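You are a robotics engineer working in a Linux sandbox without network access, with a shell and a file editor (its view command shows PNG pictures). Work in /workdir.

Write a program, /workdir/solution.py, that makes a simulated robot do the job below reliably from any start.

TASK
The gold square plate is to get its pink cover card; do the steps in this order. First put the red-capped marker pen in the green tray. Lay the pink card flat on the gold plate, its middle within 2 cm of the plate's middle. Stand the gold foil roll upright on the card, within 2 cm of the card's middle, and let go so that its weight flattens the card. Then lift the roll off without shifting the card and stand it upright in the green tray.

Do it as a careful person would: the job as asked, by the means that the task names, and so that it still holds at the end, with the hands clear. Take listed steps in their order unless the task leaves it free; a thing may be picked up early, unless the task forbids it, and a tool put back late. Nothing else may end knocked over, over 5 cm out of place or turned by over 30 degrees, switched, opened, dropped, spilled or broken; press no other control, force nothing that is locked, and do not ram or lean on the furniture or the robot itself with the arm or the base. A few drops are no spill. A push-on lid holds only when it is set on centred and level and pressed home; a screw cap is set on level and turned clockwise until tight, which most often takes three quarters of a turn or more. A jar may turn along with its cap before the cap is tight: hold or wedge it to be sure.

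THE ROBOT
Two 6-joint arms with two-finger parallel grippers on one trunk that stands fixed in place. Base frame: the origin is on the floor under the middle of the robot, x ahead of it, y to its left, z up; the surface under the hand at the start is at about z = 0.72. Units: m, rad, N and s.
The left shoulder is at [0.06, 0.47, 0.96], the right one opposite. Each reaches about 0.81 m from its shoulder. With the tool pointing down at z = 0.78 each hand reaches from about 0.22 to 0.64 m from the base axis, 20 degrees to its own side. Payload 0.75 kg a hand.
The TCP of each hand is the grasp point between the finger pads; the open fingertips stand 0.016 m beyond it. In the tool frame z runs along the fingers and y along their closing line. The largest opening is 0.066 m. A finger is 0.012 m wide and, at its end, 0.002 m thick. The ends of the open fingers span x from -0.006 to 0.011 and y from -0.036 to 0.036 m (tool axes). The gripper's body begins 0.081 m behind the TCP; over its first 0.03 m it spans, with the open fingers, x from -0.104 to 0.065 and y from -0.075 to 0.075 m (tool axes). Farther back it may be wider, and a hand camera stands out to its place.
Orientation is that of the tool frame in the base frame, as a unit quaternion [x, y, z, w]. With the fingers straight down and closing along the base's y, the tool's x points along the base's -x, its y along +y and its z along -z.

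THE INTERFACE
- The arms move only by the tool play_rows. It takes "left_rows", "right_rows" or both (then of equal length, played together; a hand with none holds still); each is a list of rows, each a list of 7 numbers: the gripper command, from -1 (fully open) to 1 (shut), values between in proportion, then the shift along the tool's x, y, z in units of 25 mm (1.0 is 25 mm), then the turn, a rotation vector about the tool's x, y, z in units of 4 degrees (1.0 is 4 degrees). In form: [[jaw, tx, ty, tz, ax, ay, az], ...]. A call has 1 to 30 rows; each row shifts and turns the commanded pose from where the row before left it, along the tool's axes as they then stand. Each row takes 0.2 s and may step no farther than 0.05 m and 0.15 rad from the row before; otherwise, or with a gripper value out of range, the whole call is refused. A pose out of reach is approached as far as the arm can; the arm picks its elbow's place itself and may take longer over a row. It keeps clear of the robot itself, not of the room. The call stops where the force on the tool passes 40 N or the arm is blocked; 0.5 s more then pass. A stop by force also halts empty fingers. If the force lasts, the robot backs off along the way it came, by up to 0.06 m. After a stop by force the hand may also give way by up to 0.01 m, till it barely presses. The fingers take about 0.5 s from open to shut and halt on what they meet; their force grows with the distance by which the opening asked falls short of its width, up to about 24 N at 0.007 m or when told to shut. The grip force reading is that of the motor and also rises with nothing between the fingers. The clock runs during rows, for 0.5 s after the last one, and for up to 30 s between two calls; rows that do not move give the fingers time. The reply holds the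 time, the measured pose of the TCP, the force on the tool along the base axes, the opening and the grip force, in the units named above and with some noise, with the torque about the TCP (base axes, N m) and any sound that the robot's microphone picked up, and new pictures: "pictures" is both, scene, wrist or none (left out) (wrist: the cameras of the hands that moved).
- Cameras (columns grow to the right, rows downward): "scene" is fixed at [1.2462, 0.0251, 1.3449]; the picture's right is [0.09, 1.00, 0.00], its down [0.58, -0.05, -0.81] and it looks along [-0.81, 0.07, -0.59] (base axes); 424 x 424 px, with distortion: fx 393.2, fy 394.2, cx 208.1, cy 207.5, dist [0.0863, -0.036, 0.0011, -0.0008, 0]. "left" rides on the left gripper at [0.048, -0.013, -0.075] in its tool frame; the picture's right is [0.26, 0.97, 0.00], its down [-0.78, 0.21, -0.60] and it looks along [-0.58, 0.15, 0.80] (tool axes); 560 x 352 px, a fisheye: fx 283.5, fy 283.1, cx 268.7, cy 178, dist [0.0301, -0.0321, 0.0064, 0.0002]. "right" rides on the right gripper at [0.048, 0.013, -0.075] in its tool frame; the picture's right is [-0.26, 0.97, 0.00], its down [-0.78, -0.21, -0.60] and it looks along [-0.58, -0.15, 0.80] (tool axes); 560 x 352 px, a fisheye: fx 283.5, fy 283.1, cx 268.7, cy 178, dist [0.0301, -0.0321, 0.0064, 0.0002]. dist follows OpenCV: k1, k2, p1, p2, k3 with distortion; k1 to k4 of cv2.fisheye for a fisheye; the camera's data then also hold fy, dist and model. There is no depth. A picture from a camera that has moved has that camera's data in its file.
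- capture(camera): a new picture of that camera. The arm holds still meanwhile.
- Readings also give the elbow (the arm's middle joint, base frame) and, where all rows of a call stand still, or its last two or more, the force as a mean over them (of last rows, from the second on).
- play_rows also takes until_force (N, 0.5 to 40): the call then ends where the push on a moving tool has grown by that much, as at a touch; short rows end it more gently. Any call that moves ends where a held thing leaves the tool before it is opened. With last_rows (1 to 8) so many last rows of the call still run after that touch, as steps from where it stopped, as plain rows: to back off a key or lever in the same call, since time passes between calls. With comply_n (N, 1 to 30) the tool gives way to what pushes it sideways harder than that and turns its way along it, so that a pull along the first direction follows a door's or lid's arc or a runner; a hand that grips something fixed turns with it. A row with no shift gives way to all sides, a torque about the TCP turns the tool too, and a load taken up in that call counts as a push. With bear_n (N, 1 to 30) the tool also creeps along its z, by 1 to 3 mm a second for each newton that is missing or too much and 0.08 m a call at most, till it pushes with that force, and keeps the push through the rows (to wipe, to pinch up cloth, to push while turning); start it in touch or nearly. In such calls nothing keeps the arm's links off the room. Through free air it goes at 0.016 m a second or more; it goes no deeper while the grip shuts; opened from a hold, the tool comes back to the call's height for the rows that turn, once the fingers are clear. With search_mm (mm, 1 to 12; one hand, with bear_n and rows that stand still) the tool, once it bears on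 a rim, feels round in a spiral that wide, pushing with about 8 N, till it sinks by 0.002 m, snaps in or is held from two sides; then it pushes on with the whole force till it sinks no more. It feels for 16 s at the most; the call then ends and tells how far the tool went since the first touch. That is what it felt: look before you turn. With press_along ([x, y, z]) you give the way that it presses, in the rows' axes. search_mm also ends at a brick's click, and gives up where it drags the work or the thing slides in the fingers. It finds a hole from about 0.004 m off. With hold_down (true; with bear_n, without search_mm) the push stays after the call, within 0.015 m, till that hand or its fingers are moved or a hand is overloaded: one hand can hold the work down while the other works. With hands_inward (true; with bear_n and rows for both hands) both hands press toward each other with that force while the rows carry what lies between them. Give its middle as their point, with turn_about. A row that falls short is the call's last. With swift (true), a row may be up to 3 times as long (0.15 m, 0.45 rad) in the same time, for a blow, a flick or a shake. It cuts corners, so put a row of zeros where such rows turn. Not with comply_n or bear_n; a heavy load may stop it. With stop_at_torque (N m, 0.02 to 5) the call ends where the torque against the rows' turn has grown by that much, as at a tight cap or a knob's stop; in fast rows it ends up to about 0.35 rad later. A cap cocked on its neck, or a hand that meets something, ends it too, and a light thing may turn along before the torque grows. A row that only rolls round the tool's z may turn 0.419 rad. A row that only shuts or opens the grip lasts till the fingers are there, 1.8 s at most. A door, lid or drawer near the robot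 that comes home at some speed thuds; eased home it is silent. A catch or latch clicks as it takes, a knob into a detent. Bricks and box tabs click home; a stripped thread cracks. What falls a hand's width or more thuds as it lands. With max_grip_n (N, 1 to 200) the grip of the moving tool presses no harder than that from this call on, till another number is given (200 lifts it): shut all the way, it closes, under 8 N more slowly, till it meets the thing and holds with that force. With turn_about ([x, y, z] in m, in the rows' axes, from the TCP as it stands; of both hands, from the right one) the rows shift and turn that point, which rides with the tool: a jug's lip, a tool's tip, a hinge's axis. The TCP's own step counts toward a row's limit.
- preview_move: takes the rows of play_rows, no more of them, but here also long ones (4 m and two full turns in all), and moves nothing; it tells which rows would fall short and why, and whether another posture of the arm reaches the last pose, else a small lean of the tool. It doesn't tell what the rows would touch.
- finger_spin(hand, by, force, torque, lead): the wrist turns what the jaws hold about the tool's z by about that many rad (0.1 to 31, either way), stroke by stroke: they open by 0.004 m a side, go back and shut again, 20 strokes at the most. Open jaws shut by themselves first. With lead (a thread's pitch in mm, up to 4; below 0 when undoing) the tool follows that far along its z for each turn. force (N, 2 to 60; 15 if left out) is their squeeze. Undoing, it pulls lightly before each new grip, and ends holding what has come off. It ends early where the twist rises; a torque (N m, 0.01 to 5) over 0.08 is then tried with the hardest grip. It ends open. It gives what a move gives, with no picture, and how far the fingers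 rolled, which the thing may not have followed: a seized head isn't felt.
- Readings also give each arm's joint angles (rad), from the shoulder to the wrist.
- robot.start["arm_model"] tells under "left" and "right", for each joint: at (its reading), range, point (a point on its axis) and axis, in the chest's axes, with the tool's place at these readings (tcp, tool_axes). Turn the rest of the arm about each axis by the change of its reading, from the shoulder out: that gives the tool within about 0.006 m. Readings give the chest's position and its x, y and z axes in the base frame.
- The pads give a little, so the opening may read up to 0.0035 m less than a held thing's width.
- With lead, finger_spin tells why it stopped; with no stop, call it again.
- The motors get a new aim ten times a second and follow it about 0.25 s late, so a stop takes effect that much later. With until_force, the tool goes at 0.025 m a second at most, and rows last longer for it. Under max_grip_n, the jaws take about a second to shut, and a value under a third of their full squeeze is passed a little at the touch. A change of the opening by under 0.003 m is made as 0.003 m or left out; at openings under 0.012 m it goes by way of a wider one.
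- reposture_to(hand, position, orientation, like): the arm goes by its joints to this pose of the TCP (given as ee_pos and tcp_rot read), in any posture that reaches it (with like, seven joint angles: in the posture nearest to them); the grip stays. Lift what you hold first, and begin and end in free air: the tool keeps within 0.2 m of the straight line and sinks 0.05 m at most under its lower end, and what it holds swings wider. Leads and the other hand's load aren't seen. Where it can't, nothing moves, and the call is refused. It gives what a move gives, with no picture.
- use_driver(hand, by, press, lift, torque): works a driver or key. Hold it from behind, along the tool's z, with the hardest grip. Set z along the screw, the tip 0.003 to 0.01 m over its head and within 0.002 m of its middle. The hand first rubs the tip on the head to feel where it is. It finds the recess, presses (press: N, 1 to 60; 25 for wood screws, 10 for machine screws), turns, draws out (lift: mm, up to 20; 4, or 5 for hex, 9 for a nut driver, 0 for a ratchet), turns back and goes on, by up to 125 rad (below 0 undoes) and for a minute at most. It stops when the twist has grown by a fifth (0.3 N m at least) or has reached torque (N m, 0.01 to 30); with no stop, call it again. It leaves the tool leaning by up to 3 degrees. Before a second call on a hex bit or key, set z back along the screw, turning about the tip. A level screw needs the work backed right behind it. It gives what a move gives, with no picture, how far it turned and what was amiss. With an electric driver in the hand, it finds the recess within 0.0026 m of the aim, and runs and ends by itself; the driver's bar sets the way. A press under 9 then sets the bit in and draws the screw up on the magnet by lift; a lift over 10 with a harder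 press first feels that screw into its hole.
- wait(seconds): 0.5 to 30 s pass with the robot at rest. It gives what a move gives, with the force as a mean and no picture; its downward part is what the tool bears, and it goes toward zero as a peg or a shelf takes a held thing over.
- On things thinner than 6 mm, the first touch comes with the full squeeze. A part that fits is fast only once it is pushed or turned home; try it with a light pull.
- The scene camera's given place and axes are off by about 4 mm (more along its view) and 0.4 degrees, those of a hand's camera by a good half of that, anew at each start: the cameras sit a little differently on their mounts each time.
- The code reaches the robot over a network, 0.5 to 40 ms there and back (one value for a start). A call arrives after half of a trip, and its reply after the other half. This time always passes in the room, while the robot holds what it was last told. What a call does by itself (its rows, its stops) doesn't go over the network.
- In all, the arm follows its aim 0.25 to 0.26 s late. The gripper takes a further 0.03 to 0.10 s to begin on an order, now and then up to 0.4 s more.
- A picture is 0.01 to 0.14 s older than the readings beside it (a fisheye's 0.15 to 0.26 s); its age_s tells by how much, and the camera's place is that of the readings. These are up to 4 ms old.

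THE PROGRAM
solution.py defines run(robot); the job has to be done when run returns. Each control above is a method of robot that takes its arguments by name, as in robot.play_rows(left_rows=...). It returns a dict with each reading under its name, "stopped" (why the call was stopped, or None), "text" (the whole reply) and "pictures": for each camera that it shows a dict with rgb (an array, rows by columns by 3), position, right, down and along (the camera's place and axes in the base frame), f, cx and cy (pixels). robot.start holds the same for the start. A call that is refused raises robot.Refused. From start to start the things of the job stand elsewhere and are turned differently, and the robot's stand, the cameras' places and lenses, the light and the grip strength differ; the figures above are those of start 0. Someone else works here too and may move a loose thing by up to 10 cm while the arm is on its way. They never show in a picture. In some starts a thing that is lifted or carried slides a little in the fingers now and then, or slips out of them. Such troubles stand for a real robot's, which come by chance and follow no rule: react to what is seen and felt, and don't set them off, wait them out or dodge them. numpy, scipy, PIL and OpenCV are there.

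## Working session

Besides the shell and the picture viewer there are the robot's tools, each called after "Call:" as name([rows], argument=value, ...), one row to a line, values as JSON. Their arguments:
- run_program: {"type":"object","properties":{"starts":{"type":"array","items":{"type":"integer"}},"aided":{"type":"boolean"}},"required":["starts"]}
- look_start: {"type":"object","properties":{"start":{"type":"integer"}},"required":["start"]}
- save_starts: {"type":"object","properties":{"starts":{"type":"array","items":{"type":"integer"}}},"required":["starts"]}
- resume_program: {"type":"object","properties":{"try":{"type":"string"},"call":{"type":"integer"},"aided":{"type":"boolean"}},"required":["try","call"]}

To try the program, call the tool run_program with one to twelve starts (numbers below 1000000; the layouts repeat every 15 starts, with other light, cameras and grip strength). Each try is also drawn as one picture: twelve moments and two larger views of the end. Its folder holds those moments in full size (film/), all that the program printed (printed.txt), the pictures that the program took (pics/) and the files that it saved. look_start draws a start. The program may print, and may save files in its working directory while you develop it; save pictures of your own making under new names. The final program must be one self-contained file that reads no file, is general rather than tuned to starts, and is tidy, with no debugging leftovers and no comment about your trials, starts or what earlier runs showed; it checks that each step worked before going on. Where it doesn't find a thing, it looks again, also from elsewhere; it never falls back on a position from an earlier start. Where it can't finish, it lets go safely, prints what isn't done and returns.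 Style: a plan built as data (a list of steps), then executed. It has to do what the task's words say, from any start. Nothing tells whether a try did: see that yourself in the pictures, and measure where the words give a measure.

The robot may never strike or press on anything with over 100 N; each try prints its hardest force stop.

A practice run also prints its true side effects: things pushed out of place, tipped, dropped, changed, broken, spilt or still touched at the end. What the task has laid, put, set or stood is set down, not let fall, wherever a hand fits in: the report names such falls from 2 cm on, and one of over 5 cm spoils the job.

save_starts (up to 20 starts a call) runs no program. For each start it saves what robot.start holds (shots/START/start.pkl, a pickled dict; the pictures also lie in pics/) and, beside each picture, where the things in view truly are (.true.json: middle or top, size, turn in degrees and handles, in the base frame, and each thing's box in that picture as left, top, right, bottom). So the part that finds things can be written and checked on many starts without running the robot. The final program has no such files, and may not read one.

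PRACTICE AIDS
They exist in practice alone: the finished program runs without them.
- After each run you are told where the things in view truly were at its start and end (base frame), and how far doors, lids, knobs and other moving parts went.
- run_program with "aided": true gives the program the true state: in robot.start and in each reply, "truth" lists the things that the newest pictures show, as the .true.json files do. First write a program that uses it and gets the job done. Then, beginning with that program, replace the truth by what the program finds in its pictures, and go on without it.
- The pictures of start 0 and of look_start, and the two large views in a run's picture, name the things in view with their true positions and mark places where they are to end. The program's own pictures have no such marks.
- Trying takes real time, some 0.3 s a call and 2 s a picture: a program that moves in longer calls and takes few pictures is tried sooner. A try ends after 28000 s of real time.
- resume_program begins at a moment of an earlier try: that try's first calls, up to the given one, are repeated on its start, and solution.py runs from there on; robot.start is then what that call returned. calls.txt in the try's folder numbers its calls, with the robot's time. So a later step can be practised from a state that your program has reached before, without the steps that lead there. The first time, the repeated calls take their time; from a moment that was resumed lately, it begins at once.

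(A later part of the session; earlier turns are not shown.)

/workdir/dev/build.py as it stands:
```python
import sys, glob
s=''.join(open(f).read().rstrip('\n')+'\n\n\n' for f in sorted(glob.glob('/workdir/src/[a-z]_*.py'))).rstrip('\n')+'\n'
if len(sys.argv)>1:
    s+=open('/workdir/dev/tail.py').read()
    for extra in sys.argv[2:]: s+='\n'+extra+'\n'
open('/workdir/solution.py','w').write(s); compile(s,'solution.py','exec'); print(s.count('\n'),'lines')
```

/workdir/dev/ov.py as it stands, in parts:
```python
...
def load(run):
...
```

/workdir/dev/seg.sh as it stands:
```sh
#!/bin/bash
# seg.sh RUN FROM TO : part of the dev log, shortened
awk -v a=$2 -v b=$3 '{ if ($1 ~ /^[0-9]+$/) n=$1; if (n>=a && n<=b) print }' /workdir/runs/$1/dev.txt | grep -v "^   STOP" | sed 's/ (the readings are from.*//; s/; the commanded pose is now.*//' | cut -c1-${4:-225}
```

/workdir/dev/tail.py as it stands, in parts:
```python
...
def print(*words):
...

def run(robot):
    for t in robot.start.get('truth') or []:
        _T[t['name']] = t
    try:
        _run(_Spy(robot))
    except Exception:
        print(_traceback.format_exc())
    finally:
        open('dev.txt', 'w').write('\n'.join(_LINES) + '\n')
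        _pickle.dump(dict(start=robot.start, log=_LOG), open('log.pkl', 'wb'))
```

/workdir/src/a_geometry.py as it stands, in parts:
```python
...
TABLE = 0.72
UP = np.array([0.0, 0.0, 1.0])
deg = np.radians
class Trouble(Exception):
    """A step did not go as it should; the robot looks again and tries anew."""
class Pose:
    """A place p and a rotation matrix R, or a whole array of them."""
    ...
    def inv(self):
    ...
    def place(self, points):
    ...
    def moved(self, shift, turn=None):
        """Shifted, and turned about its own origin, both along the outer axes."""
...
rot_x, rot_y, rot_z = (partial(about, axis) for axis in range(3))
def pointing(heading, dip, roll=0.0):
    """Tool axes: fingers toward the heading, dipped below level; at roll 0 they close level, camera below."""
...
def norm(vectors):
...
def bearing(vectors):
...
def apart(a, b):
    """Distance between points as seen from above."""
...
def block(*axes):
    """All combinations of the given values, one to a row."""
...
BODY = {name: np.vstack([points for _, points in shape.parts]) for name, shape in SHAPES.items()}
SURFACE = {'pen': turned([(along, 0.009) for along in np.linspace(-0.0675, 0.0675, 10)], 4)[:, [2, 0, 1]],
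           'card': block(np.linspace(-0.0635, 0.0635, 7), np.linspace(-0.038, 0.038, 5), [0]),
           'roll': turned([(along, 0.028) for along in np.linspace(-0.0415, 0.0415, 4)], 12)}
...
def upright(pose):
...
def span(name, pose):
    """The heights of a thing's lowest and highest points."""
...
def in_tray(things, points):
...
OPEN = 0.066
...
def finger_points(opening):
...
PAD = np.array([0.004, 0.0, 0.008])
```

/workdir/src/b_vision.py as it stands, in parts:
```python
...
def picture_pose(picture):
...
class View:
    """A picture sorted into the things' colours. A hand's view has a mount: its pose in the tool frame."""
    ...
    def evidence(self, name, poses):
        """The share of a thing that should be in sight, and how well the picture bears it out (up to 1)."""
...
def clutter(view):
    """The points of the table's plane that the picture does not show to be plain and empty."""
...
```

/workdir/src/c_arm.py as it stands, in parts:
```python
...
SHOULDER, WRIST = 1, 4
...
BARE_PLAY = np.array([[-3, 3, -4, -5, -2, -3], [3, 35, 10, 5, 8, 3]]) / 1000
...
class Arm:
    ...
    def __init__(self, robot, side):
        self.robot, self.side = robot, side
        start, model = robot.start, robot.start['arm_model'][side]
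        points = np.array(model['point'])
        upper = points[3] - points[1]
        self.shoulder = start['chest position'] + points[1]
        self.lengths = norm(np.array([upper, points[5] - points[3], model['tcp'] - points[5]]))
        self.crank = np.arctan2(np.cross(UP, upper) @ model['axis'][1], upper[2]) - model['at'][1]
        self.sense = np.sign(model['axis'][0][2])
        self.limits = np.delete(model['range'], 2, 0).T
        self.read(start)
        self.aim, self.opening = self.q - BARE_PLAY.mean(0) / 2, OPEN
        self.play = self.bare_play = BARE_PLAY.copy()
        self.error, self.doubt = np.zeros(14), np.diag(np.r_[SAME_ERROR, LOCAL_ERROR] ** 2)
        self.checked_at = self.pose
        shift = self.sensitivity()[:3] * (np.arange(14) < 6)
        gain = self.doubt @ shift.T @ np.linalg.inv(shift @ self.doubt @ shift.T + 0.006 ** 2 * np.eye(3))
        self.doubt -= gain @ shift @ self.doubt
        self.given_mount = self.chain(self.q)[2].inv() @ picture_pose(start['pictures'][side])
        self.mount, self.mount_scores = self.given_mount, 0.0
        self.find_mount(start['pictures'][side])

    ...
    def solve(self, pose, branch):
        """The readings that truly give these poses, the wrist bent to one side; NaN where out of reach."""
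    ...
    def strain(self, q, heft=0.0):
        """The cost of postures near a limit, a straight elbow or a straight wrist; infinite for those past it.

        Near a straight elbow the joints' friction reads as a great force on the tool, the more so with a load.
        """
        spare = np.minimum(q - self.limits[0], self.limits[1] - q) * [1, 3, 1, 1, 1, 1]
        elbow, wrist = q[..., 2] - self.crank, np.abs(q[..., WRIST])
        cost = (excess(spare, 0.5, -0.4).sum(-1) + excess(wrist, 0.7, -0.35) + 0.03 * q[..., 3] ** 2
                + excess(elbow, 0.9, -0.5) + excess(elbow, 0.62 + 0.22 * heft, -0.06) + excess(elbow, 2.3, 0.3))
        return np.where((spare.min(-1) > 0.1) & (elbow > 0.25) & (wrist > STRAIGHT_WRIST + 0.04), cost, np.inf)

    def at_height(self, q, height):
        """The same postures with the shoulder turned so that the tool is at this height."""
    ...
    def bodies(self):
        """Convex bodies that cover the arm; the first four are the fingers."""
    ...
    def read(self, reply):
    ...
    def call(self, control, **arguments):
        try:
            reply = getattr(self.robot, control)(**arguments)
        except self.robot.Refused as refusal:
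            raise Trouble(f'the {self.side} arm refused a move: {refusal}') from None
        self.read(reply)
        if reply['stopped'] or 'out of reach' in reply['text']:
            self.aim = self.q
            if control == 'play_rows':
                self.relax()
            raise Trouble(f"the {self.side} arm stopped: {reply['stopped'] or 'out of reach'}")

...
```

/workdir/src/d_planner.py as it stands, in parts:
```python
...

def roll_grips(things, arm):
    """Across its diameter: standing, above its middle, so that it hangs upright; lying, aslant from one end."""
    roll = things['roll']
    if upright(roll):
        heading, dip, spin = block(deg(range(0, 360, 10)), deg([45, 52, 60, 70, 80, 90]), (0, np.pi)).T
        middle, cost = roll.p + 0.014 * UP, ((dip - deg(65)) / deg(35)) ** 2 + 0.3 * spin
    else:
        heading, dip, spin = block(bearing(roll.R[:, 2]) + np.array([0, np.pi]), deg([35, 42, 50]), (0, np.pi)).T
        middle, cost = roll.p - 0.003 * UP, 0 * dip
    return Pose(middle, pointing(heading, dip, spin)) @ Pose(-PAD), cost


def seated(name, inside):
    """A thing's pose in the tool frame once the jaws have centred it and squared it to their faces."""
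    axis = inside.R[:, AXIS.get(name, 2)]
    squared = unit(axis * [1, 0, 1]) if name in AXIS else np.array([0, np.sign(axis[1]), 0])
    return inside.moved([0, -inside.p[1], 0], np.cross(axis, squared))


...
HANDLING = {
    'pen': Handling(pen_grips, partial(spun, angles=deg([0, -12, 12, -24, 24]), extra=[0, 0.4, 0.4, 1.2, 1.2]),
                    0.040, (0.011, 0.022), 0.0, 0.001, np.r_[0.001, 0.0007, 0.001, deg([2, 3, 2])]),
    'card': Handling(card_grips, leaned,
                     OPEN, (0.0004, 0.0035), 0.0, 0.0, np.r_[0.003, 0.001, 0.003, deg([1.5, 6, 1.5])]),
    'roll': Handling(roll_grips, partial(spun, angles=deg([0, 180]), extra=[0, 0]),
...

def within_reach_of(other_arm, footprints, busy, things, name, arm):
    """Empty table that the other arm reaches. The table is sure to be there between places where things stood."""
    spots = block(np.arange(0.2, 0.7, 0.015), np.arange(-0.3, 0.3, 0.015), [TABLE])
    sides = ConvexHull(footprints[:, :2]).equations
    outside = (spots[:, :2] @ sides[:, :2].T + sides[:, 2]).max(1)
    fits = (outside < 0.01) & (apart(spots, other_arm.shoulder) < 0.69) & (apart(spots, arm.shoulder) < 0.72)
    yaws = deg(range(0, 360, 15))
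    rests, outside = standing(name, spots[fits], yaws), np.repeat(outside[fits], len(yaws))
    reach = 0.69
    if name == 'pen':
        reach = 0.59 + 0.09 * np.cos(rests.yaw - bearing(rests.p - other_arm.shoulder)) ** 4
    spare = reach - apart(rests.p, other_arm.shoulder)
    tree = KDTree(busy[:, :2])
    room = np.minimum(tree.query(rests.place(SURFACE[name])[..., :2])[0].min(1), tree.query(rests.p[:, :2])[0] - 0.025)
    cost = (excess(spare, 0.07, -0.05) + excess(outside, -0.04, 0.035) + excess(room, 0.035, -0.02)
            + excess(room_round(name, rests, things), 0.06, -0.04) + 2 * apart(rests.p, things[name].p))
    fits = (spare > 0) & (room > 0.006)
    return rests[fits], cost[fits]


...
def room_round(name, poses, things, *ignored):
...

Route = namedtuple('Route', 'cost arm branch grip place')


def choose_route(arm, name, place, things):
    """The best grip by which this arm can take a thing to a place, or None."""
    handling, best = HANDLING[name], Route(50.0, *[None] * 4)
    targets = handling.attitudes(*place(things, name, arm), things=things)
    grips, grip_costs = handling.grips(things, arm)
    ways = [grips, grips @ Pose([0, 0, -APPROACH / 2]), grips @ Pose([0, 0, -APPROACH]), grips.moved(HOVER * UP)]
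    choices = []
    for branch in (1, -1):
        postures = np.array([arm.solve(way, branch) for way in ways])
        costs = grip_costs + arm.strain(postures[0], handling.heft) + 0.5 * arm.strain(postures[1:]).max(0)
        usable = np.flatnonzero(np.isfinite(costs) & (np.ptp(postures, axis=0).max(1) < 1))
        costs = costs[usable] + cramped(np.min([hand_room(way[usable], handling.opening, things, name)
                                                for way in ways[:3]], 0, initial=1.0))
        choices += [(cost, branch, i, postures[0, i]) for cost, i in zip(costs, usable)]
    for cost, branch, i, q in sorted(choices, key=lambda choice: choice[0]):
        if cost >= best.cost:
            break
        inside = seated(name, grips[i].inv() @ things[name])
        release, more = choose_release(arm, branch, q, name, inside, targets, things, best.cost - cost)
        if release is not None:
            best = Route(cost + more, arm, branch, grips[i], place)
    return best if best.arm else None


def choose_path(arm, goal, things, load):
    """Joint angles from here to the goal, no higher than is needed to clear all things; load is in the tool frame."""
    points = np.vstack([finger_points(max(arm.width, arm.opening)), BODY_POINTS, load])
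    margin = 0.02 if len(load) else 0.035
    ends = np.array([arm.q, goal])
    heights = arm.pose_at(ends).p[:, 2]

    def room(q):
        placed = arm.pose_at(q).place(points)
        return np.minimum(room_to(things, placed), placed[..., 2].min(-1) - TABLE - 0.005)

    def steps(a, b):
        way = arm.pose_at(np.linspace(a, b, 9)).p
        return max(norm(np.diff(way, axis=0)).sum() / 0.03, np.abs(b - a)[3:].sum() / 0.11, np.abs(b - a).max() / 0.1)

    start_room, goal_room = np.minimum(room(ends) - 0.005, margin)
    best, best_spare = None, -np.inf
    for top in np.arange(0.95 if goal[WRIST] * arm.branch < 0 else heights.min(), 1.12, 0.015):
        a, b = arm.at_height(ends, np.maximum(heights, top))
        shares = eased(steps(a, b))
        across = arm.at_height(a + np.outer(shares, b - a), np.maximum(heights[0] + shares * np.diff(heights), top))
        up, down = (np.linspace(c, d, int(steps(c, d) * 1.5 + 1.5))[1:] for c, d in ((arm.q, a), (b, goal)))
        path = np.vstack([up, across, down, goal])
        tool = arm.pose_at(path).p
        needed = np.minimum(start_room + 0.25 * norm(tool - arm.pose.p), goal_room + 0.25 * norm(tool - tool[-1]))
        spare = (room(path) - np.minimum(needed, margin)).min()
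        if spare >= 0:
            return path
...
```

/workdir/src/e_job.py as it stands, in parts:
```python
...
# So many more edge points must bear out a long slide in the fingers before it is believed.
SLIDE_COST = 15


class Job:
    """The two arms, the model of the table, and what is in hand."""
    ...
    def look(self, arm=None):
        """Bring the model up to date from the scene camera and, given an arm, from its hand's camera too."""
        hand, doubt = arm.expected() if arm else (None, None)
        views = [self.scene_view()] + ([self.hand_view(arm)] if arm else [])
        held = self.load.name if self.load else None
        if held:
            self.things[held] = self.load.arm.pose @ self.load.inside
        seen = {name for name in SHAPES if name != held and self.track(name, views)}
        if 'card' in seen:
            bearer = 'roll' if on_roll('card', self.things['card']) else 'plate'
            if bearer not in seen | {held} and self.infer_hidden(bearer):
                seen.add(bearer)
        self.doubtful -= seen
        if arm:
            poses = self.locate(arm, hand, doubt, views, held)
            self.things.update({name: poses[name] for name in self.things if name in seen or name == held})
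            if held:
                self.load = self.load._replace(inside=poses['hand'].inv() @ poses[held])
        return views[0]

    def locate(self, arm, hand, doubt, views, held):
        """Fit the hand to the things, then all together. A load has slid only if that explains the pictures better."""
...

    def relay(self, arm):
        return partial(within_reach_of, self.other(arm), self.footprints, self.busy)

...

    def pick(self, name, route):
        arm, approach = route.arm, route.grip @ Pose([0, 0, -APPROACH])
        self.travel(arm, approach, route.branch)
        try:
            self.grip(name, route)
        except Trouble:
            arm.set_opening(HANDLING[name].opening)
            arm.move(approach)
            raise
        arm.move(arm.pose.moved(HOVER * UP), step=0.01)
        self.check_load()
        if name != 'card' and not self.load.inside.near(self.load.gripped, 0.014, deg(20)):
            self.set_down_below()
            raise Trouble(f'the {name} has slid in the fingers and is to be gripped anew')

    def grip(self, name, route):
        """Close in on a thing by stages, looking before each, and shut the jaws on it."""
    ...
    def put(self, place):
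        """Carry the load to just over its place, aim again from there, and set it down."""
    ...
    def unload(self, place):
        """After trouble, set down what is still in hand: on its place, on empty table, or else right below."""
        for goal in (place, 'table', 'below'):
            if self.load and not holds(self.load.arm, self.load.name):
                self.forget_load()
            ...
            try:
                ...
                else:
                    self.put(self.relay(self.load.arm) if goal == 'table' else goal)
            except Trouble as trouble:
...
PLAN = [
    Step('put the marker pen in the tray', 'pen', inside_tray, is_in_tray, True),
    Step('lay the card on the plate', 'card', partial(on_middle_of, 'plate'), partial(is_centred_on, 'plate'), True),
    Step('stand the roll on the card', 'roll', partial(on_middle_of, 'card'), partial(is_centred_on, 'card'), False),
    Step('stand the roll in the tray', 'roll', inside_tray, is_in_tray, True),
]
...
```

```bash
cd /workdir && python3 - <<'EOF'
def sub(p,pairs):
    s=open(p).read()
    for a,b in pairs:
        assert s.count(a)==1,(p,a,s.count(a))
        s=s.replace(a,b)
    open(p,'w').write(s)
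def between(p,a,b):
    s=open(p).read(); i=s.index(a); return s[i:s.index(b,i)]

p='src/c_arm.py'
sub(p,[("""        self.play = self.bare_play = BARE_PLAY.copy()
""","""        self.play = self.bare_play = BARE_PLAY.copy()
        self.stopped_at = []
"""),
("""        return np.where((spare.min(-1) > 0.1)""","""        cost += sum(4 * np.exp(-(norm(q - posture) / 0.5) ** 2) for posture in self.stopped_at)
        return np.where((spare.min(-1) > 0.1)"""),
("""        Near a straight elbow the joints' friction reads as a great force on the tool, the more so with a load.
""","""        Near a straight elbow the joints' friction reads as a great force on the tool, the more so with a load.
        Postures in which the arm has been stopped cost more, too.
"""),
("""            self.aim = self.q
            if control""","""            self.aim = self.q
            self.stopped_at.append(self.q)
            if control""")])

p='src/d_planner.py'
sub(p,[(between(p,"def roll_grips","def seated"),'''def roll_grips(things, arm):
    """Across its diameter: standing, above its middle, so that it hangs upright; lying, aslant from one end."""
    roll = things['roll']
    if upright(roll):
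        heading, dip, spin = block(deg(range(0, 360, 10)), deg([45, 52, 60, 70, 80, 90]), (0, np.pi)).T
        hands = Pose(roll.p + 0.014 * UP, pointing(heading, dip, spin)) @ Pose(-PAD)
        return hands, ((dip - deg(65)) / deg(35)) ** 2 + 0.3 * spin
    end, dip, lean, spin = block((0, np.pi), deg(range(20, 66, 5)), deg(range(-30, 31, 10)), (0, np.pi)).T
    along = Pose(roll.p, rot_z(bearing(roll.R[:, 2]) + end))
    hands = along @ Pose([-0.005, 0, 0], rot_x(lean) @ pointing(0, dip, spin)) @ Pose(-PAD)
    clear = hands.place(finger_points(OPEN))[..., 2].min(1) > span('roll', roll)[0] + 0.004
    return hands, np.where(clear, (lean / deg(25)) ** 2, np.inf)


'''),
(between(p,"def within_reach_of","    sides = "),'''def within_reach_of(taker, footprints, busy, things, name, arm):
    """Empty table from which an arm can take a thing on. The table is sure to be there between where things stood."""
    spots = block(np.arange(0.2, 0.7, 0.015), np.arange(-0.75, 0.75, 0.015), [TABLE])
'''),
("(apart(spots, other_arm.shoulder) < 0.69) & (apart(spots, arm.shoulder) < 0.72)\n","(apart(spots, taker.shoulder) < 0.69) & (apart(spots, arm.shoulder) < 0.72)\n    tree = KDTree(busy[:, :2])\n    fits &= tree.query(spots[:, :2])[0] > 0.03\n"),
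("bearing(rests.p - other_arm.shoulder)","bearing(rests.p - taker.shoulder)"),
("""    spare = reach - apart(rests.p, other_arm.shoulder)
    tree = KDTree(busy[:, :2])
""","""    spare = reach - apart(rests.p, taker.shoulder)
"""),
("""Route = namedtuple('Route', 'cost arm branch grip place')
""","""# rest: where the thing is to come to rest.
Route = namedtuple('Route', 'cost arm branch grip place rest', defaults=[None] * 5)
NO_ROUTE = Route(60.0)
"""),
('''    """The best grip by which this arm can take a thing to a place, or None."""
    handling, best = HANDLING[name], Route(50.0, *[None] * 4)
''','''    """The best grip by which this arm can take a thing to a place."""
    handling, best = HANDLING[name], NO_ROUTE
'''),
("""grips[i], place)
    return best if best.arm else None
""","""grips[i], place, release @ inside)
    return best
"""),
("""def choose_path(arm, goal, things, load):
    \"\"\"Joint angles from here to the goal, no higher than is needed to clear all things; load is in the tool frame.\"\"\"
""","""# A path may be bent aside at the waist, or drawn in or out at the elbow.
DETOURS = [np.r_[waist, 0, elbow, 0, 0, 0] for waist, elbow in ((0, 0), (0, 0.15), (0.08, 0), (-0.08, 0), (0, -0.1))]


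def choose_path(arm, goal, things, load):
    \"\"\"Joint angles from here to the goal, no higher than is needed to clear all things; load is in the tool frame.\"\"\"
"""),
("""    for top in np.arange(0.95 if goal[WRIST] * arm.branch < 0 else heights.min(), 1.12, 0.015):
        a, b = arm.at_height(ends, np.maximum(heights, top))
""","""    tops = np.arange(0.95 if goal[WRIST] * arm.branch < 0 else min(heights.min(), 1.05), 1.12, 0.015)
    for detour, top in itertools.product(DETOURS, tops):
        a, b = arm.at_height(ends + detour, np.maximum(heights, top))
"""),
])

p='src/e_job.py'
sub(p,[(between(p,"    def relay(self, arm):","    def pick("),'''    def spare_place(self, taker):
        return partial(within_reach_of, taker, self.footprints, self.busy)

    # ---- taking and setting down

    def carry(self, name, place):
        """Take a thing to its place or, where that is hard, to a spot from which an arm can take it on with ease."""
        route = min((choose_route(arm, name, place, self.things) for arm in self.arms), key=lambda route: route.cost)
        cost = route.cost
        for arm, taker in itertools.product(self.arms, self.arms) if cost > RELAY_COST + 1 else ():
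            first = choose_route(arm, name, self.spare_place(taker), self.things)
            if first.cost + RELAY_COST < cost:
                total = first.cost + RELAY_COST + choose_route(taker, name, place, {**self.things, name: first.rest}).cost
                if total < cost:
                    route, cost = first, total
        if route is NO_ROUTE:
            raise Trouble(f'no way to take the {name} to its place')
        self.pick(name, route)
        self.put(route.place)

'''),
("SLIDE_COST = 15\n","SLIDE_COST = 15\n# What it costs, in the planner's measure, to set a thing down on the way and grip it anew.\nRELAY_COST = 3\n"),
("""        self.doubtful -= seen
        if arm:
            poses = self.locate(arm, hand, doubt, views, held)
""","""        if arm:
            poses = self.locate(arm, hand, doubt, views, held)
            seen |= {name for name in self.things if name != held and min(views[1].evidence(name, poses)) > 0.6}
"""),
("""                self.load = self.load._replace(inside=poses['hand'].inv() @ poses[held])
        return""","""                self.load = self.load._replace(inside=poses['hand'].inv() @ poses[held])
        self.doubtful -= seen
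        return"""),
("for goal in (place, 'table', 'below'):","for goal in (place, place, place, 'table', 'below'):"),
("self.put(self.relay(self.load.arm) if goal","self.put(self.spare_place(self.load.arm) if goal"),
])
EOF
cat > dev/t_plan.py <<'EOF'
"""t_plan.py A B [all]: the routes that the planner takes, from the true places."""
import sys, pickle, json, time, types, glob
exec(''.join(open(f).read() for f in sorted(glob.glob('/workdir/src/[a-z]_*.py'))))
np.set_printoptions(linewidth=200, suppress=True, precision=2)
N={'tray':'tray','card':'lot card','roll':'foil roll','plate':'blanking plate','pen':'marker pen'}
def make(s):
    st=pickle.load(open(f'/workdir/shots/{s}/start.pkl','rb')); job=Job(types.SimpleNamespace(start=st))
    T={t['name']:t for t in json.load(open(f'/workdir/shots/{s}/pics/000_scene.true.json'))['things']}
    P=job.things={n:Pose(T[N[n]]['centre'],rot_z(deg(T[N[n]]['yaw']))) for n in N}
    pic=st['pictures']['scene']; v=View(pic,picture_pose(pic),[b for a in job.arms for b in a.bodies()]); job.busy=clutter(v)
    foot=np.vstack([P[n].place(BODY[n]) for n in P]); job.footprints=foot[foot[:,2]<TABLE+0.012]
    job.pick=lambda name,route: setattr(job,'route',route); job.put=lambda place: None
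    return job
def dry(job,name,place,show=True):
    P=job.things; total=[]
    for hop in range(4):
        t0=time.time()
        try: job.carry(name,place)
        except Trouble as t: show and print('   ',t); return None
        r=job.route; relay=r.place is not place; inside=seated(name,r.grip.inv()@P[name]); rel=r.rest@inside.inv(); q=r.arm.solve(r.grip,r.branch)
        if show: print(f'    {name:5s}{"relay" if relay else "     "} {r.arm.side:5s} {time.time()-t0:.1f}s cost {r.cost:.1f} dip {np.degrees(np.arcsin(-r.grip.R[2,2])):.0f}>{np.degrees(np.arcsin(-rel.R[2,2])):.0f}',q,r.arm.solve(rel,r.branch),r.rest.p)
        P[name]=Pose(r.rest.p,rot_z(r.rest.yaw)); total.append(r.cost)
        if name=='card': P[name]=Pose(P['plate'].p+0.0055*UP,rot_z(P[name].yaw))
        if not relay: return total
if __name__=='__main__':
    for s in range(int(sys.argv[1]),int(sys.argv[2])):
        job=make(s); print('layout',s)
        for step in PLAN: dry(job,step.thing,step.place)
EOF
(python3 dev/t_plan.py 0 8 > /tmp/a.txt & python3 dev/t_plan.py 8 15 > /tmp/b.txt; wait); cat /tmp/a.txt /tmp/b.txt | grep -v "card  " | cut -c1-170
```

```text
layout 0
    pen        right 0.6s cost 3.8 dip 57>58 [ 1.1   1.09  0.98 -0.41  0.57 -2.77] [ 0.65  1.12  0.89 -0.45  0.69 -2.23] [ 0.65 -0.12  0.73]
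    roll       left  0.1s cost 0.6 dip 45>45 [ 0.41  0.99  1.09 -0.95  0.77  1.55] [ 0.74  1.    1.04 -0.85  0.61  1.25] [0.61 0.09 0.77]
    roll relay left  1.1s cost 1.1 dip 52>52 [ 0.55  0.97  1.03  0.4   0.53 -0.6 ] [ 0.71  0.99  1.03  0.66  0.68 -1.11] [ 0.5  -0.01  0.76]
    roll       right 0.2s cost 1.6 dip 52>52 [ 0.67  0.92  1.18  0.74  0.65 -1.24] [ 0.38  0.98  1.06  0.59  0.6  -0.94] [ 0.65 -0.17  0.77]
layout 1
    pen        right 0.8s cost 2.4 dip 65>65 [ 1.    1.11  0.86  0.31  0.82 -1.16] [ 0.56  1.06  0.96  0.45  1.27 -2.39] [ 0.46 -0.1   0.73]
    roll       left  0.1s cost 0.3 dip 60>60 [ 0.21  0.91  1.14  0.55  0.8  -1.17] [ 0.31  0.63  1.67  0.72  0.81 -1.76] [0.49 0.23 0.77]
    roll       left  0.4s cost 2.9 dip 45>45 [ 0.8   0.78  1.49 -0.88  1.15  2.17] [ 1.15  1.04  0.99 -0.72  0.49  0.99] [ 0.4  -0.13  0.77]
layout 2
    pen        right 0.3s cost 0.6 dip 78>78 [0.84 0.95 1.16 0.22 0.94 1.97] [0.37 1.05 0.94 0.2  1.05 2.04] [ 0.6  -0.22  0.73]
    roll       left  0.2s cost 0.6 dip 52>52 [ 0.39  0.67  1.72  0.63  1.18 -2.42] [ 0.51  0.95  1.08  0.68  0.7  -1.15] [0.58 0.09 0.77]
    roll relay left  1.1s cost 0.6 dip 60>60 [ 0.59  0.94  1.06  0.23  0.66 -0.42] [ 0.8   0.95  1.06  0.29  0.65 -0.54] [ 0.49 -0.01  0.76]
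    roll       right 0.2s cost 0.9 dip 60>60 [ 0.72  0.92  1.13  0.49  0.73 -0.98] [ 0.22  0.88  1.2   0.52  0.72 -1.05] [ 0.64 -0.27  0.77]
layout 3
    pen        right 0.3s cost 1.5 dip 65>65 [0.89 1.1  0.9  0.3  0.78 2.02] [0.42 1.02 1.04 0.22 0.67 2.25] [ 0.63 -0.18  0.73]
    roll       left  0.1s cost 0.1 dip 70>70 [ 0.27  0.92  1.07  0.04  0.8  -0.1 ] [ 0.5   0.83  1.22  0.05  0.75 -0.13] [0.58 0.18 0.77]
    roll relay left  1.0s cost 2.5 dip 60>60 [ 0.38  0.84  1.25  0.57  0.77 -1.2 ] [ 0.72  0.96  1.05  0.35  0.69 -0.67] [0.52 0.02 0.76]
    roll       right 0.2s cost 0.5 dip 52>52 [ 0.73  0.99  1.04  0.56  0.58 -0.88] [ 0.47  0.97  1.08  0.73  0.76 -1.3 ] [ 0.58 -0.1   0.77]
layout 4
    pen  relay left  1.1s cost 2.6 dip 67>67 [ 0.73  1.08  0.92 -0.44  1.04  1.42] [ 0.78  1.06  0.95  0.43  0.96 -1.27] [0.44 0.   0.73]
    pen        right 0.3s cost 0.9 dip 78>78 [0.86 1.04 0.96 0.11 0.95 2.63] [0.52 0.9  1.24 0.16 1.15 0.72] [ 0.47 -0.19  0.73]
    roll       left  0.0s cost 2.2 dip 45>45 [ 0.31  1.03  1.03 -0.78  0.49  1.08] [ 0.86  0.99  1.05 -0.65  0.42  0.86] [ 0.55 -0.02  0.77]
    roll       right 0.1s cost 1.1 dip 52>52 [ 0.65  0.98  1.02  0.59  0.65 -0.96] [ 0.35  0.7   1.62  0.6   1.25 -2.4 ] [ 0.4  -0.23  0.77]
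layout 5
    pen  relay left  1.8s cost 2.5 dip 80>68 [0.39 0.72 1.63 0.1  0.63 1.13] [0.82 1.01 1.07 0.13 0.69 1.26] [0.47 0.   0.73]
    pen        right 0.2s cost 0.7 dip 67>67 [ 0.9   1.02  1.05 -0.22  0.71  0.52] [ 0.45  1.    1.07 -0.16  0.69  0.35] [ 0.63 -0.22  0.73]
    roll       left  0.1s cost 0.2 dip 70>70 [ 0.18  0.72  1.48 -0.35  0.71  0.94] [ 0.75  0.73  1.41 -0.34  0.77  0.95] [0.49 0.13 0.77]
    roll relay left  2.0s cost 1.6 dip 60>60 [ 0.82  0.73  1.46 -0.66  0.76  1.44] [ 0.96  0.94  1.09 -0.51  0.78  1.06] [0.47 0.   0.76]
    roll       right 0.3s cost 0.1 dip 60>60 [ 0.97  0.95  1.07 -0.51  0.81  1.09] [ 0.65  0.88  1.19 -0.55  0.77  1.15] [ 0.58 -0.16  0.77]
layout 6
    pen        right 0.3s cost 0.5 dip 90>90 [ 0.88  0.99  1.05 -0.    1.1  -0.29] [ 0.4   0.77  1.5  -0.    0.87 -0.79] [ 0.5  -0.29  0.73]
    roll       left  0.0s cost 0.9 dip 52>52 [ 0.38  1.    1.02  0.4   0.52 -0.6 ] [ 0.56  0.88  1.23  0.77  0.69 -1.32] [0.53 0.07 0.77]
    roll relay left  1.2s cost 2.5 dip 45>45 [ 0.89  0.89  1.28 -1.02  0.7   1.61] [ 0.96  1.03  1.01 -0.72  0.46  0.97] [ 0.5  -0.06  0.76]
    roll       right 0.2s cost 0.6 dip 60>60 [ 0.9   0.94  1.09 -0.58  0.93  1.38] [ 0.43  0.69  1.58 -0.66  0.95  1.93] [ 0.53 -0.36  0.77]
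layout 7
    pen  relay left  1.4s cost 2.3 dip 74>65 [ 0.48  0.89  1.28  0.19  1.18 -0.08] [0.74 1.01 1.08 0.35 0.71 1.25] [0.49 0.02 0.73]
    pen        right 0.2s cost 1.0 dip 67>67 [ 0.86  1.08  0.91 -0.04  0.75  0.1 ] [ 0.53  1.05  0.96 -0.09  0.73  0.22] [ 0.62 -0.16  0.73]
    roll       left  0.2s cost 1.3 dip 45>45 [ 0.02  0.94  1.22  0.93  1.04 -1.89] [ 0.49  1.01  1.02  0.74  0.5  -1.02] [0.63 0.09 0.77]
    roll relay left  1.0s cost 2.1 dip 45>45 [ 0.68  1.02  1.   -0.75  0.53  1.06] [ 1.03  1.01  1.07 -0.93  0.92  1.67] [0.49 0.02 0.76]
    roll       right 0.3s cost 1.4 dip 60>60 [ 0.91  0.95  1.06 -0.31  0.66  0.59] [ 0.63  0.94  1.07 -0.22  0.64  0.4 ] [ 0.6  -0.11  0.77]
layout 8
    pen  relay left  2.3s cost 2.5 dip 78>78 [ 0.45  0.67  1.74 -0.05  0.93 -0.17] [ 0.95  1.01  1.03 -0.24  1.09 -1.56] [0.43 0.05 0.73]
    pen        right 0.8s cost 0.6 dip 67>67 [ 1.02  1.04  1.01 -0.28  0.75 -2.48] [ 0.73  0.95  1.18 -0.35  0.7  -2.32] [ 0.54 -0.1   0.73]
    roll       left  0.1s cost 0.2 dip 70>70 [ 0.14  0.89  1.14  0.3   0.88 -0.9 ] [ 0.54  0.63  1.61  0.41  0.72 -1.18] [0.47 0.17 0.77]
    roll       left  0.4s cost 2.5 dip 45>45 [ 0.36  0.73  1.62  1.03  0.95 -2.09] [ 0.79  1.02  1.03  0.79  0.51 -1.1 ] [ 0.49 -0.06  0.77]
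layout 9
    pen        left  0.3s cost 2.6 dip 58>58 [ 0.94  0.83  1.53 -0.19  1.31 -0.25] [0.71 1.12 0.89 0.38 0.65 2.46] [ 0.54 -0.02  0.73]
    roll       left  0.1s cost 0.2 dip 60>60 [ 0.35  0.9   1.16 -0.58  1.15  1.84] [ 0.38  0.68  1.56 -0.52  1.18  2.25] [0.49 0.4  0.77]
    roll       left  0.4s cost 2.3 dip 45>45 [ 0.48  0.73  1.6  -0.8   1.23  2.32] [ 0.84  0.98  1.1  -0.9   0.57  1.3 ] [0.57 0.04 0.77]
layout 10
    pen        right 0.2s cost 0.8 dip 78>78 [ 0.8   0.75  1.57  0.09  0.62 -0.31] [ 0.4   1.05  0.94  0.09  0.97 -0.43] [ 0.61 -0.22  0.73]
    roll       left  0.0s cost 3.3 dip 45>45 [0.2  1.05 1.   0.62 0.4  2.33] [0.39 0.94 1.19 0.93 1.04 1.28] [0.53 0.12 0.77]
    roll relay left  1.5s cost 0.5 dip 70>70 [ 0.63  0.78  1.31  0.03  0.7  -0.09] [ 0.84  0.91  1.1  -0.02  0.79  0.05] [0.47 0.02 0.76]
    roll       right 0.3s cost 0.5 dip 52>52 [ 1.02  0.96  1.1  -0.74  0.75  1.31] [ 0.45  0.98  1.05 -0.59  0.61  0.95] [ 0.68 -0.24  0.77]
layout 11
    pen  relay left  3.5s cost 0.8 dip 78>78 [ 0.66  0.55  2.01 -0.29  0.7   2.29] [ 0.98  0.94  1.16 -0.21  1.14  2.12] [0.38 0.06 0.73]
    pen        right 0.5s cost 1.1 dip 67>67 [ 1.02  0.98  1.12  0.01  0.63 -0.03] [ 0.72  0.81  1.47 -0.53  0.87  1.76] [ 0.48 -0.2   0.73]
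    roll       left  0.1s cost 0.2 dip 60>60 [ 0.23  0.96  1.06  0.52  0.83 -1.12] [ 0.27  0.72  1.48  0.67  0.86 -1.64] [0.54 0.24 0.77]
    roll relay left  4.1s cost 0.6 dip 70>70 [ 0.53  0.67  1.53 -0.35  0.7   0.95] [ 0.95  0.74  1.44 -0.29  0.69  0.76] [0.41 0.05 0.76]
    roll       right 0.5s cost 0.4 dip 60>60 [ 1.08  0.93  1.1  -0.5   0.77  1.04] [ 0.84  0.61  1.75 -0.65  0.97  2.12] [ 0.42 -0.22  0.77]
layout 12
    pen        left  0.4s cost 3.4 dip 74>65 [ 1.05  0.96  1.14  0.2   1.25 -0.01] [0.64 1.09 0.91 0.09 0.72 1.86] [0.57 0.05 0.73]
    roll       left  0.2s cost 0.2 dip 60>60 [ 0.85  0.5   1.97 -0.46  1.06  2.56] [ 1.12  0.7   1.54 -0.58  1.1   2.09] [0.35 0.1  0.77]
    roll       right 0.6s cost 2.3 dip 45>45 [ 0.92  1.    1.04  0.92  0.85 -1.55] [ 0.56  1.02  1.03  0.81  0.54 -1.15] [ 0.59 -0.04  0.77]
layout 13
    pen  relay left  1.2s cost 1.9 dip 78>73 [ 0.7   0.8   1.47  0.11  0.68 -0.4 ] [ 0.94  1.05  0.96 -0.16  0.87  1.31] [ 0.44 -0.01  0.73]
    pen        right 0.3s cost 0.4 dip 78>78 [ 0.92  1.02  1.02 -0.16  0.95 -2.4 ] [ 0.63  1.    1.05 -0.17  0.95 -2.32] [ 0.55 -0.15  0.73]
    roll       left  0.0s cost 1.9 dip 45>45 [ 0.3   1.03  1.02  0.7   0.44 -0.94] [ 0.52  0.98  1.09  0.82  0.51 -1.14] [0.6  0.07 0.77]
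    roll relay left  0.8s cost 1.2 dip 52>52 [ 0.69  0.98  1.02 -0.41  0.55  0.63] [ 1.01  0.94  1.14 -0.77  0.77  1.4 ] [0.47 0.   0.76]
    roll       right 0.2s cost 0.6 dip 60>60 [ 0.97  0.95  1.07 -0.51  0.81  1.09] [ 0.76  0.74  1.47 -0.64  0.98  1.86] [ 0.49 -0.2   0.77]
layout 14
    pen        left  0.2s cost 2.0 dip 65>65 [ 0.    0.43  2.43 -0.29  0.7  -0.61] [ 0.16  0.86  1.38 -0.57  0.82 -1.98] [0.6  0.47 0.73]
    roll       left  0.2s cost 0.2 dip 70>70 [-1.07  0.53  1.86  0.31  1.02 -2.49] [-0.39  0.35  2.14  0.32  0.92 -2.55] [0.35 0.54 0.77]
    roll       left  0.3s cost 0.5 dip 60>60 [ 0.09  0.36  2.2  -0.61  0.92  2.47] [ 0.17  0.92  1.11 -0.54  0.83  1.18] [0.67 0.44 0.77]
```

```bash
cd /workdir && cat > dev/t_lying.py <<'EOF'
import sys; A,B,n=map(int,sys.argv[1:4])
exec(open('/workdir/dev/t_plan.py').read().split("if __name__")[0])
rng=np.random.default_rng(A); res=[]
for s in range(A,B):
    job=make(s); P0=dict(job.things)
    dry(job,'pen',inside_tray,False); job.things['card']=Pose(P0['plate'].p+0.0055*UP,P0['card'].R); P1=dict(job.things); busy0=job.busy
    for k in range(n):
        a,b,place=(P0['roll'].p,P0['plate'].p,PLAN[2].place) if k%2 else (P0['plate'].p,P0['tray'].p,inside_tray)
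        while True:
            p=a+(b-a)*rng.random()+rng.normal(0,0.03,3); p[2]=TABLE+0.028
            pose=Pose(p,rot_z(rng.random()*np.pi)@rot_y(np.pi/2))
            if in_tray(P1,pose.place(BODY['roll'])).all(): pose=pose.moved(0.004*UP)
            if room_round('roll',pose,P1)>0.004: break
        job.things={**P1,'roll':pose}; job.busy=np.vstack([busy0,pose.place(SURFACE['roll'])])
        t=dry(job,'roll',place,False); res.append(t)
        print(s,'tray' if place is inside_tray else 'card',(p[:2]*1000).round(),round(np.degrees(bearing(pose.R[:,2]))),'in tray' if in_tray(P1,p) else '','room',round(room_round('roll',pose,P1)*1000),t and np.round(t,1),flush=True)
print('fails',sum(r is None for r in res),'of',len(res))
EOF
(python3 dev/t_lying.py 0 7 4 > /tmp/a.txt 2>&1 & python3 dev/t_lying.py 7 15 4 > /tmp/b.txt 2>&1; wait); cat /tmp/a.txt /tmp/b.txt
```

```text
0 tray [708.  67.] 29  room 6 None
0 card [620. 204.] 91  room 12 [0.8]
0 tray [ 665. -181.] 148 in tray room 6 None
0 card [612. 198.] 148  room 6 [1.2]
1 tray [450.  54.] 158  room 44 [2.8]
1 card [603. 226.] 82  room 21 [1.2]
1 tray [456.  92.] 71  room 43 [2.4]
1 card [704. 260.] 48  room 96 [27.1]
2 tray [624. -34.] 97  room 9 None
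2 card [474. 142.] 52  room 48 [0.6]
2 tray [551. -38.] 166  room 19 [2.4]
2 card [406. 111.] 48  room 88 [0.5]
3 tray [612.  59.] 60  room 8 None
3 card [668. 301.] 127  room 68 [0.6]
3 tray [579. -95.] 8 in tray room 11 [2.]
3 card [644. 258.] 61  room 6 [1.3]
4 tray [610. -47.] 67  room 4 [25.7]
4 card [683. 251.] 44  room 191 [3.1]
4 tray [ 461. -128.] 89  room 5 None
4 card [666. 247.] 17  room 177 [0.9]
5 tray [477.  32.] 131  room 6 [5.  0.1]
5 card [603. 322.] 105  room 120 [0.6]
5 tray [577.  -3.] 42  room 12 [3.1]
5 card [614. 367.] 120  room 167 [0.6]
6 tray [ 497. -111.] 176  room 37 [1.]
6 card [652. 136.] 139  room 60 [1.4]
6 tray [509. -96.] 121  room 34 [1.8]
6 card [607. 120.] 137  room 14 [0.8]
fails 5 of 28
7 tray [673. -83.] 158 in tray room 15 None
7 card [608. 218.] 4  room 33 [0.8]
7 tray [658. -86.] 110 in tray room 4 None
7 card [642. 287.] 173  room 101 [1.]
8 tray [486.  59.] 24  room 18 [3.]
8 card [616. 344.] 48  room 121 [0.5]
8 tray [506.  72.] 78  room 10 [2.6]
8 card [472. 277.] 152  room 11 [1.3]
9 tray [507. 291.] 128  room 10 [3.4]
9 card [638. 389.] 44  room 26 [0.5]
9 tray [506. 189.] 22  room 53 [2.7]
9 card [613. 448.] 43  room 19 [0.5]
10 tray [579. -42.] 137  room 39 None
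10 card [620. 202.] 54  room 20 [1.3]
10 tray [588.   4.] 16  room 42 [3.5]
10 card [545. 198.] 168  room 6 [1.9]
11 tray [454. -60.] 36  room 5 [1.6]
11 card [640. 228.] 116  room 22 [0.7]
11 tray [518.  57.] 68  room 66 [2.]
11 card [646. 293.] 100  room 45 [0.7]
12 tray [435.  97.] 37  room 4 [3.6]
12 card [348. 215.] 49  room 4 [0.7]
12 tray [433.  46.] 146  room 5 [4.3]
12 card [342. 230.] 172  room 27 [0.7]
13 tray [518.  -6.] 78  room 22 [1.8]
13 card [705. 195.] 121  room 69 [3.1]
13 tray [523. -41.] 8  room 13 [2.5]
13 card [672. 231.] 36  room 80 [1.4]
14 tray [429. 601.] 139  room 23 [0.9]
14 card [310. 749.] 156  room 109 [0.6]
14 tray [464. 499.] 165  room 7 [1.4]
14 card [288. 715.] 47  room 76 [1.]
fails 3 of 32
```

```bash
cd /workdir && python3 dev/build.py dev "ATTEMPTS = 14" && grep -n "" runs/012_start0/calls.txt | sed -n 170,182p | cut -c1-200; bash dev/seg.sh 012_start0 170 181 200
```

```text
1578 lines
170:170 242.1 s play_rows
171:171 243.6 s play_rows
172:172 245.2 s play_rows
173:173 245.2 s capture
174:174 245.3 s capture
175:175 248.9 s play_rows
176:176 249.7 s reposture_to
177:177 255.8 s play_rows
178:178 257.2 s play_rows
179:179 257.2 s capture
180:180 257.9 s capture
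181:181 258.3 s capture
182:182 258.8 s capture
  170 242.1 move right to [501. -15. 784.] err [1.2 0.5 0.7] [ 0.2  0.3 -0.3] w 66.0/0.1 play [ 10. -10.  57.   8.]
  171 243.6 jaw 0 -> 55.5/24.0
  172 245.2 move right to [502. -15. 810.] err [ 1.8 -0.5 10.8] [ 0.3 -0.7  0.2] w 55.5/24.0 play [19. -7. 74. 13.]
  174 245.2 look 0.7s tray[7,5,1] card[5,6,0] roll![6,5,-1] plate[5,4,1] pen[6,4,0] | right off [ 4.8  1.5 -2.1] [-1.4  0.4  2.5] loc [-0.8  0.3  1.5] | slid [ 1.1 -0.5  0.4] [ 0.1 -0.3 -0.1] tilt 1
  176 249.7 travel 0.0s right to [ 694. -179.  815.] dip 52 err [-74.5  90.4  40. ] [ 0.4 -2.8 20.7] q [0.49, 0.9, 0.99, 0.61, 0.71, -1.0] w 0.0
the right arm stopped: stopped in row 9 (right hand): the held thing left the tool
  177 255.8 travel 0.0s right to [ 310. -470. 1000.] dip 90 err [-2.6 -0.3  5.9] [ 0.2 -1.4  0.1] q [-0.03, -0.41, 2.16, 0.02, 1.33, -0.01] w 0.0
  179 257.2 look 0.3s tray[7,6,1] card[4,6,0] roll[9,6,0] plate[5,4,1] pen[6,5,0]
Next: stand the roll in the tray
no way to take the roll to its place
  180 257.2 look 0.1s tray[7,6,1] card[4,6,0] roll[9,6,0] plate[5,4,1] pen[6,4,0]
Next: stand the roll in the tray
no way to take the roll to its place
  181 257.2 look 0.1s tray[7,6,1] card[4,6,0] roll[9,6,0] plate[5,4,1] pen[6,4,0]
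Next: stand the roll in the tray
no way to take the roll to its place
```

Call:
resume_program(try="012_start0", call=178, aided=true)

```text
start 0: the program ran to its end; ended at 257 s after 0 calls; force stops 0; side effects: foil roll tipped; foil roll was dropped, not set down; foil roll was let fall 8 cm into its place; picture: runs/013_start0/film.png
truly, at the start (base frame, m): marker pen middle [0.412, 0.123, 0.729], turned -124.0 degrees; tray middle [0.675, -0.142, 0.737], turned 137.0 degrees; lot card middle [0.684, 0.324, 0.804], turned -85.0 degrees; blanking plate middle [0.612, 0.085, 0.724], turned 34.0 degrees; foil roll middle [0.684, 0.324, 0.761], turned -85.0 degrees; dusty plate middle [0.75, 0.15, 0.724], turned 180.0 degrees
truly, at the end (base frame, m): marker pen middle [0.65, -0.119, 0.733], turned -164.0 degrees; tray middle [0.677, -0.147, 0.737], turned 137.0 degrees; lot card middle [0.609, 0.081, 0.73], turned -81.0 degrees; blanking plate middle [0.612, 0.085, 0.724], turned 34.0 degrees; foil roll middle [0.515, -0.002, 0.748], turned -139.0 degrees
0 Traceback (most recent call last):
  File "solution.py", line 1571, in run
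    _run(_Spy(robot))
    ~~~~^^^^^^^^^^^^^
  File "solution.py", line 1468, in run
    job, reached = Job(robot), 0
                   ~~~^^^^^^^
  File "solution.py", line 1175, in __init__
    self.robot, self.arms = robot, [Arm(robot, side) for side in ('left', 'right')]
                                    ~~~^^^^^^^^^^^^^
  File "solution.py", line 690, in __init__
    self.given_mount = self.chain(self.q)[2].inv() @ picture_pose(start['pictures'][side])
                                                                  ~~~~~~~~~~~~~~~~~^^^^^^
KeyError: 'left'
```

```bash
cd /workdir && python3 - <<'EOF'
p='dev/tail.py'; s=open(p).read()
s=s.replace("""def run(robot):
    for t in""","""_REACHED, _first = 0, first_undone


def first_undone(reached, things):
    return _first(max(reached, _REACHED), things)


def run(robot):
    for camera in ('left', 'right'):
        if camera not in robot.start['pictures']:
            robot.start['pictures'][camera] = robot.capture(camera=camera)['pictures'][camera]
    for t in""")
open(p,'w').write(s)
EOF
python3 dev/build.py dev "ATTEMPTS = 6" "_REACHED = 3"
```

```text
1590 lines
```

Call:
resume_program(try="012_start0", call=178, aided=true)

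```text
start 0: the program ran to its end; ended at 261 s after 8 calls; force stops 0; side effects: foil roll tipped; foil roll was dropped, not set down; foil roll was let fall 8 cm into its place; picture: runs/014_start0/film.png
truly, at the start (base frame, m): marker pen middle [0.412, 0.123, 0.729], turned -124.0 degrees; tray middle [0.675, -0.142, 0.737], turned 137.0 degrees; lot card middle [0.684, 0.324, 0.804], turned -85.0 degrees; blanking plate middle [0.612, 0.085, 0.724], turned 34.0 degrees; foil roll middle [0.684, 0.324, 0.761], turned -85.0 degrees; dusty plate middle [0.75, 0.15, 0.724], turned 180.0 degrees
truly, at the end (base frame, m): marker pen middle [0.65, -0.119, 0.733], turned -164.0 degrees; tray middle [0.677, -0.147, 0.737], turned 137.0 degrees; lot card middle [0.609, 0.081, 0.73], turned -81.0 degrees; blanking plate middle [0.612, 0.085, 0.724], turned 34.0 degrees; foil roll middle [0.515, -0.002, 0.748], turned -139.0 degrees
1 no way to take the card to its place
2 no way to take the roll to its place
3 no way to take the roll to its place
4 no way to take the roll to its place
5 no way to take the roll to its place
6 no way to take the roll to its place
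6 Not done: stand the roll in the tray
```

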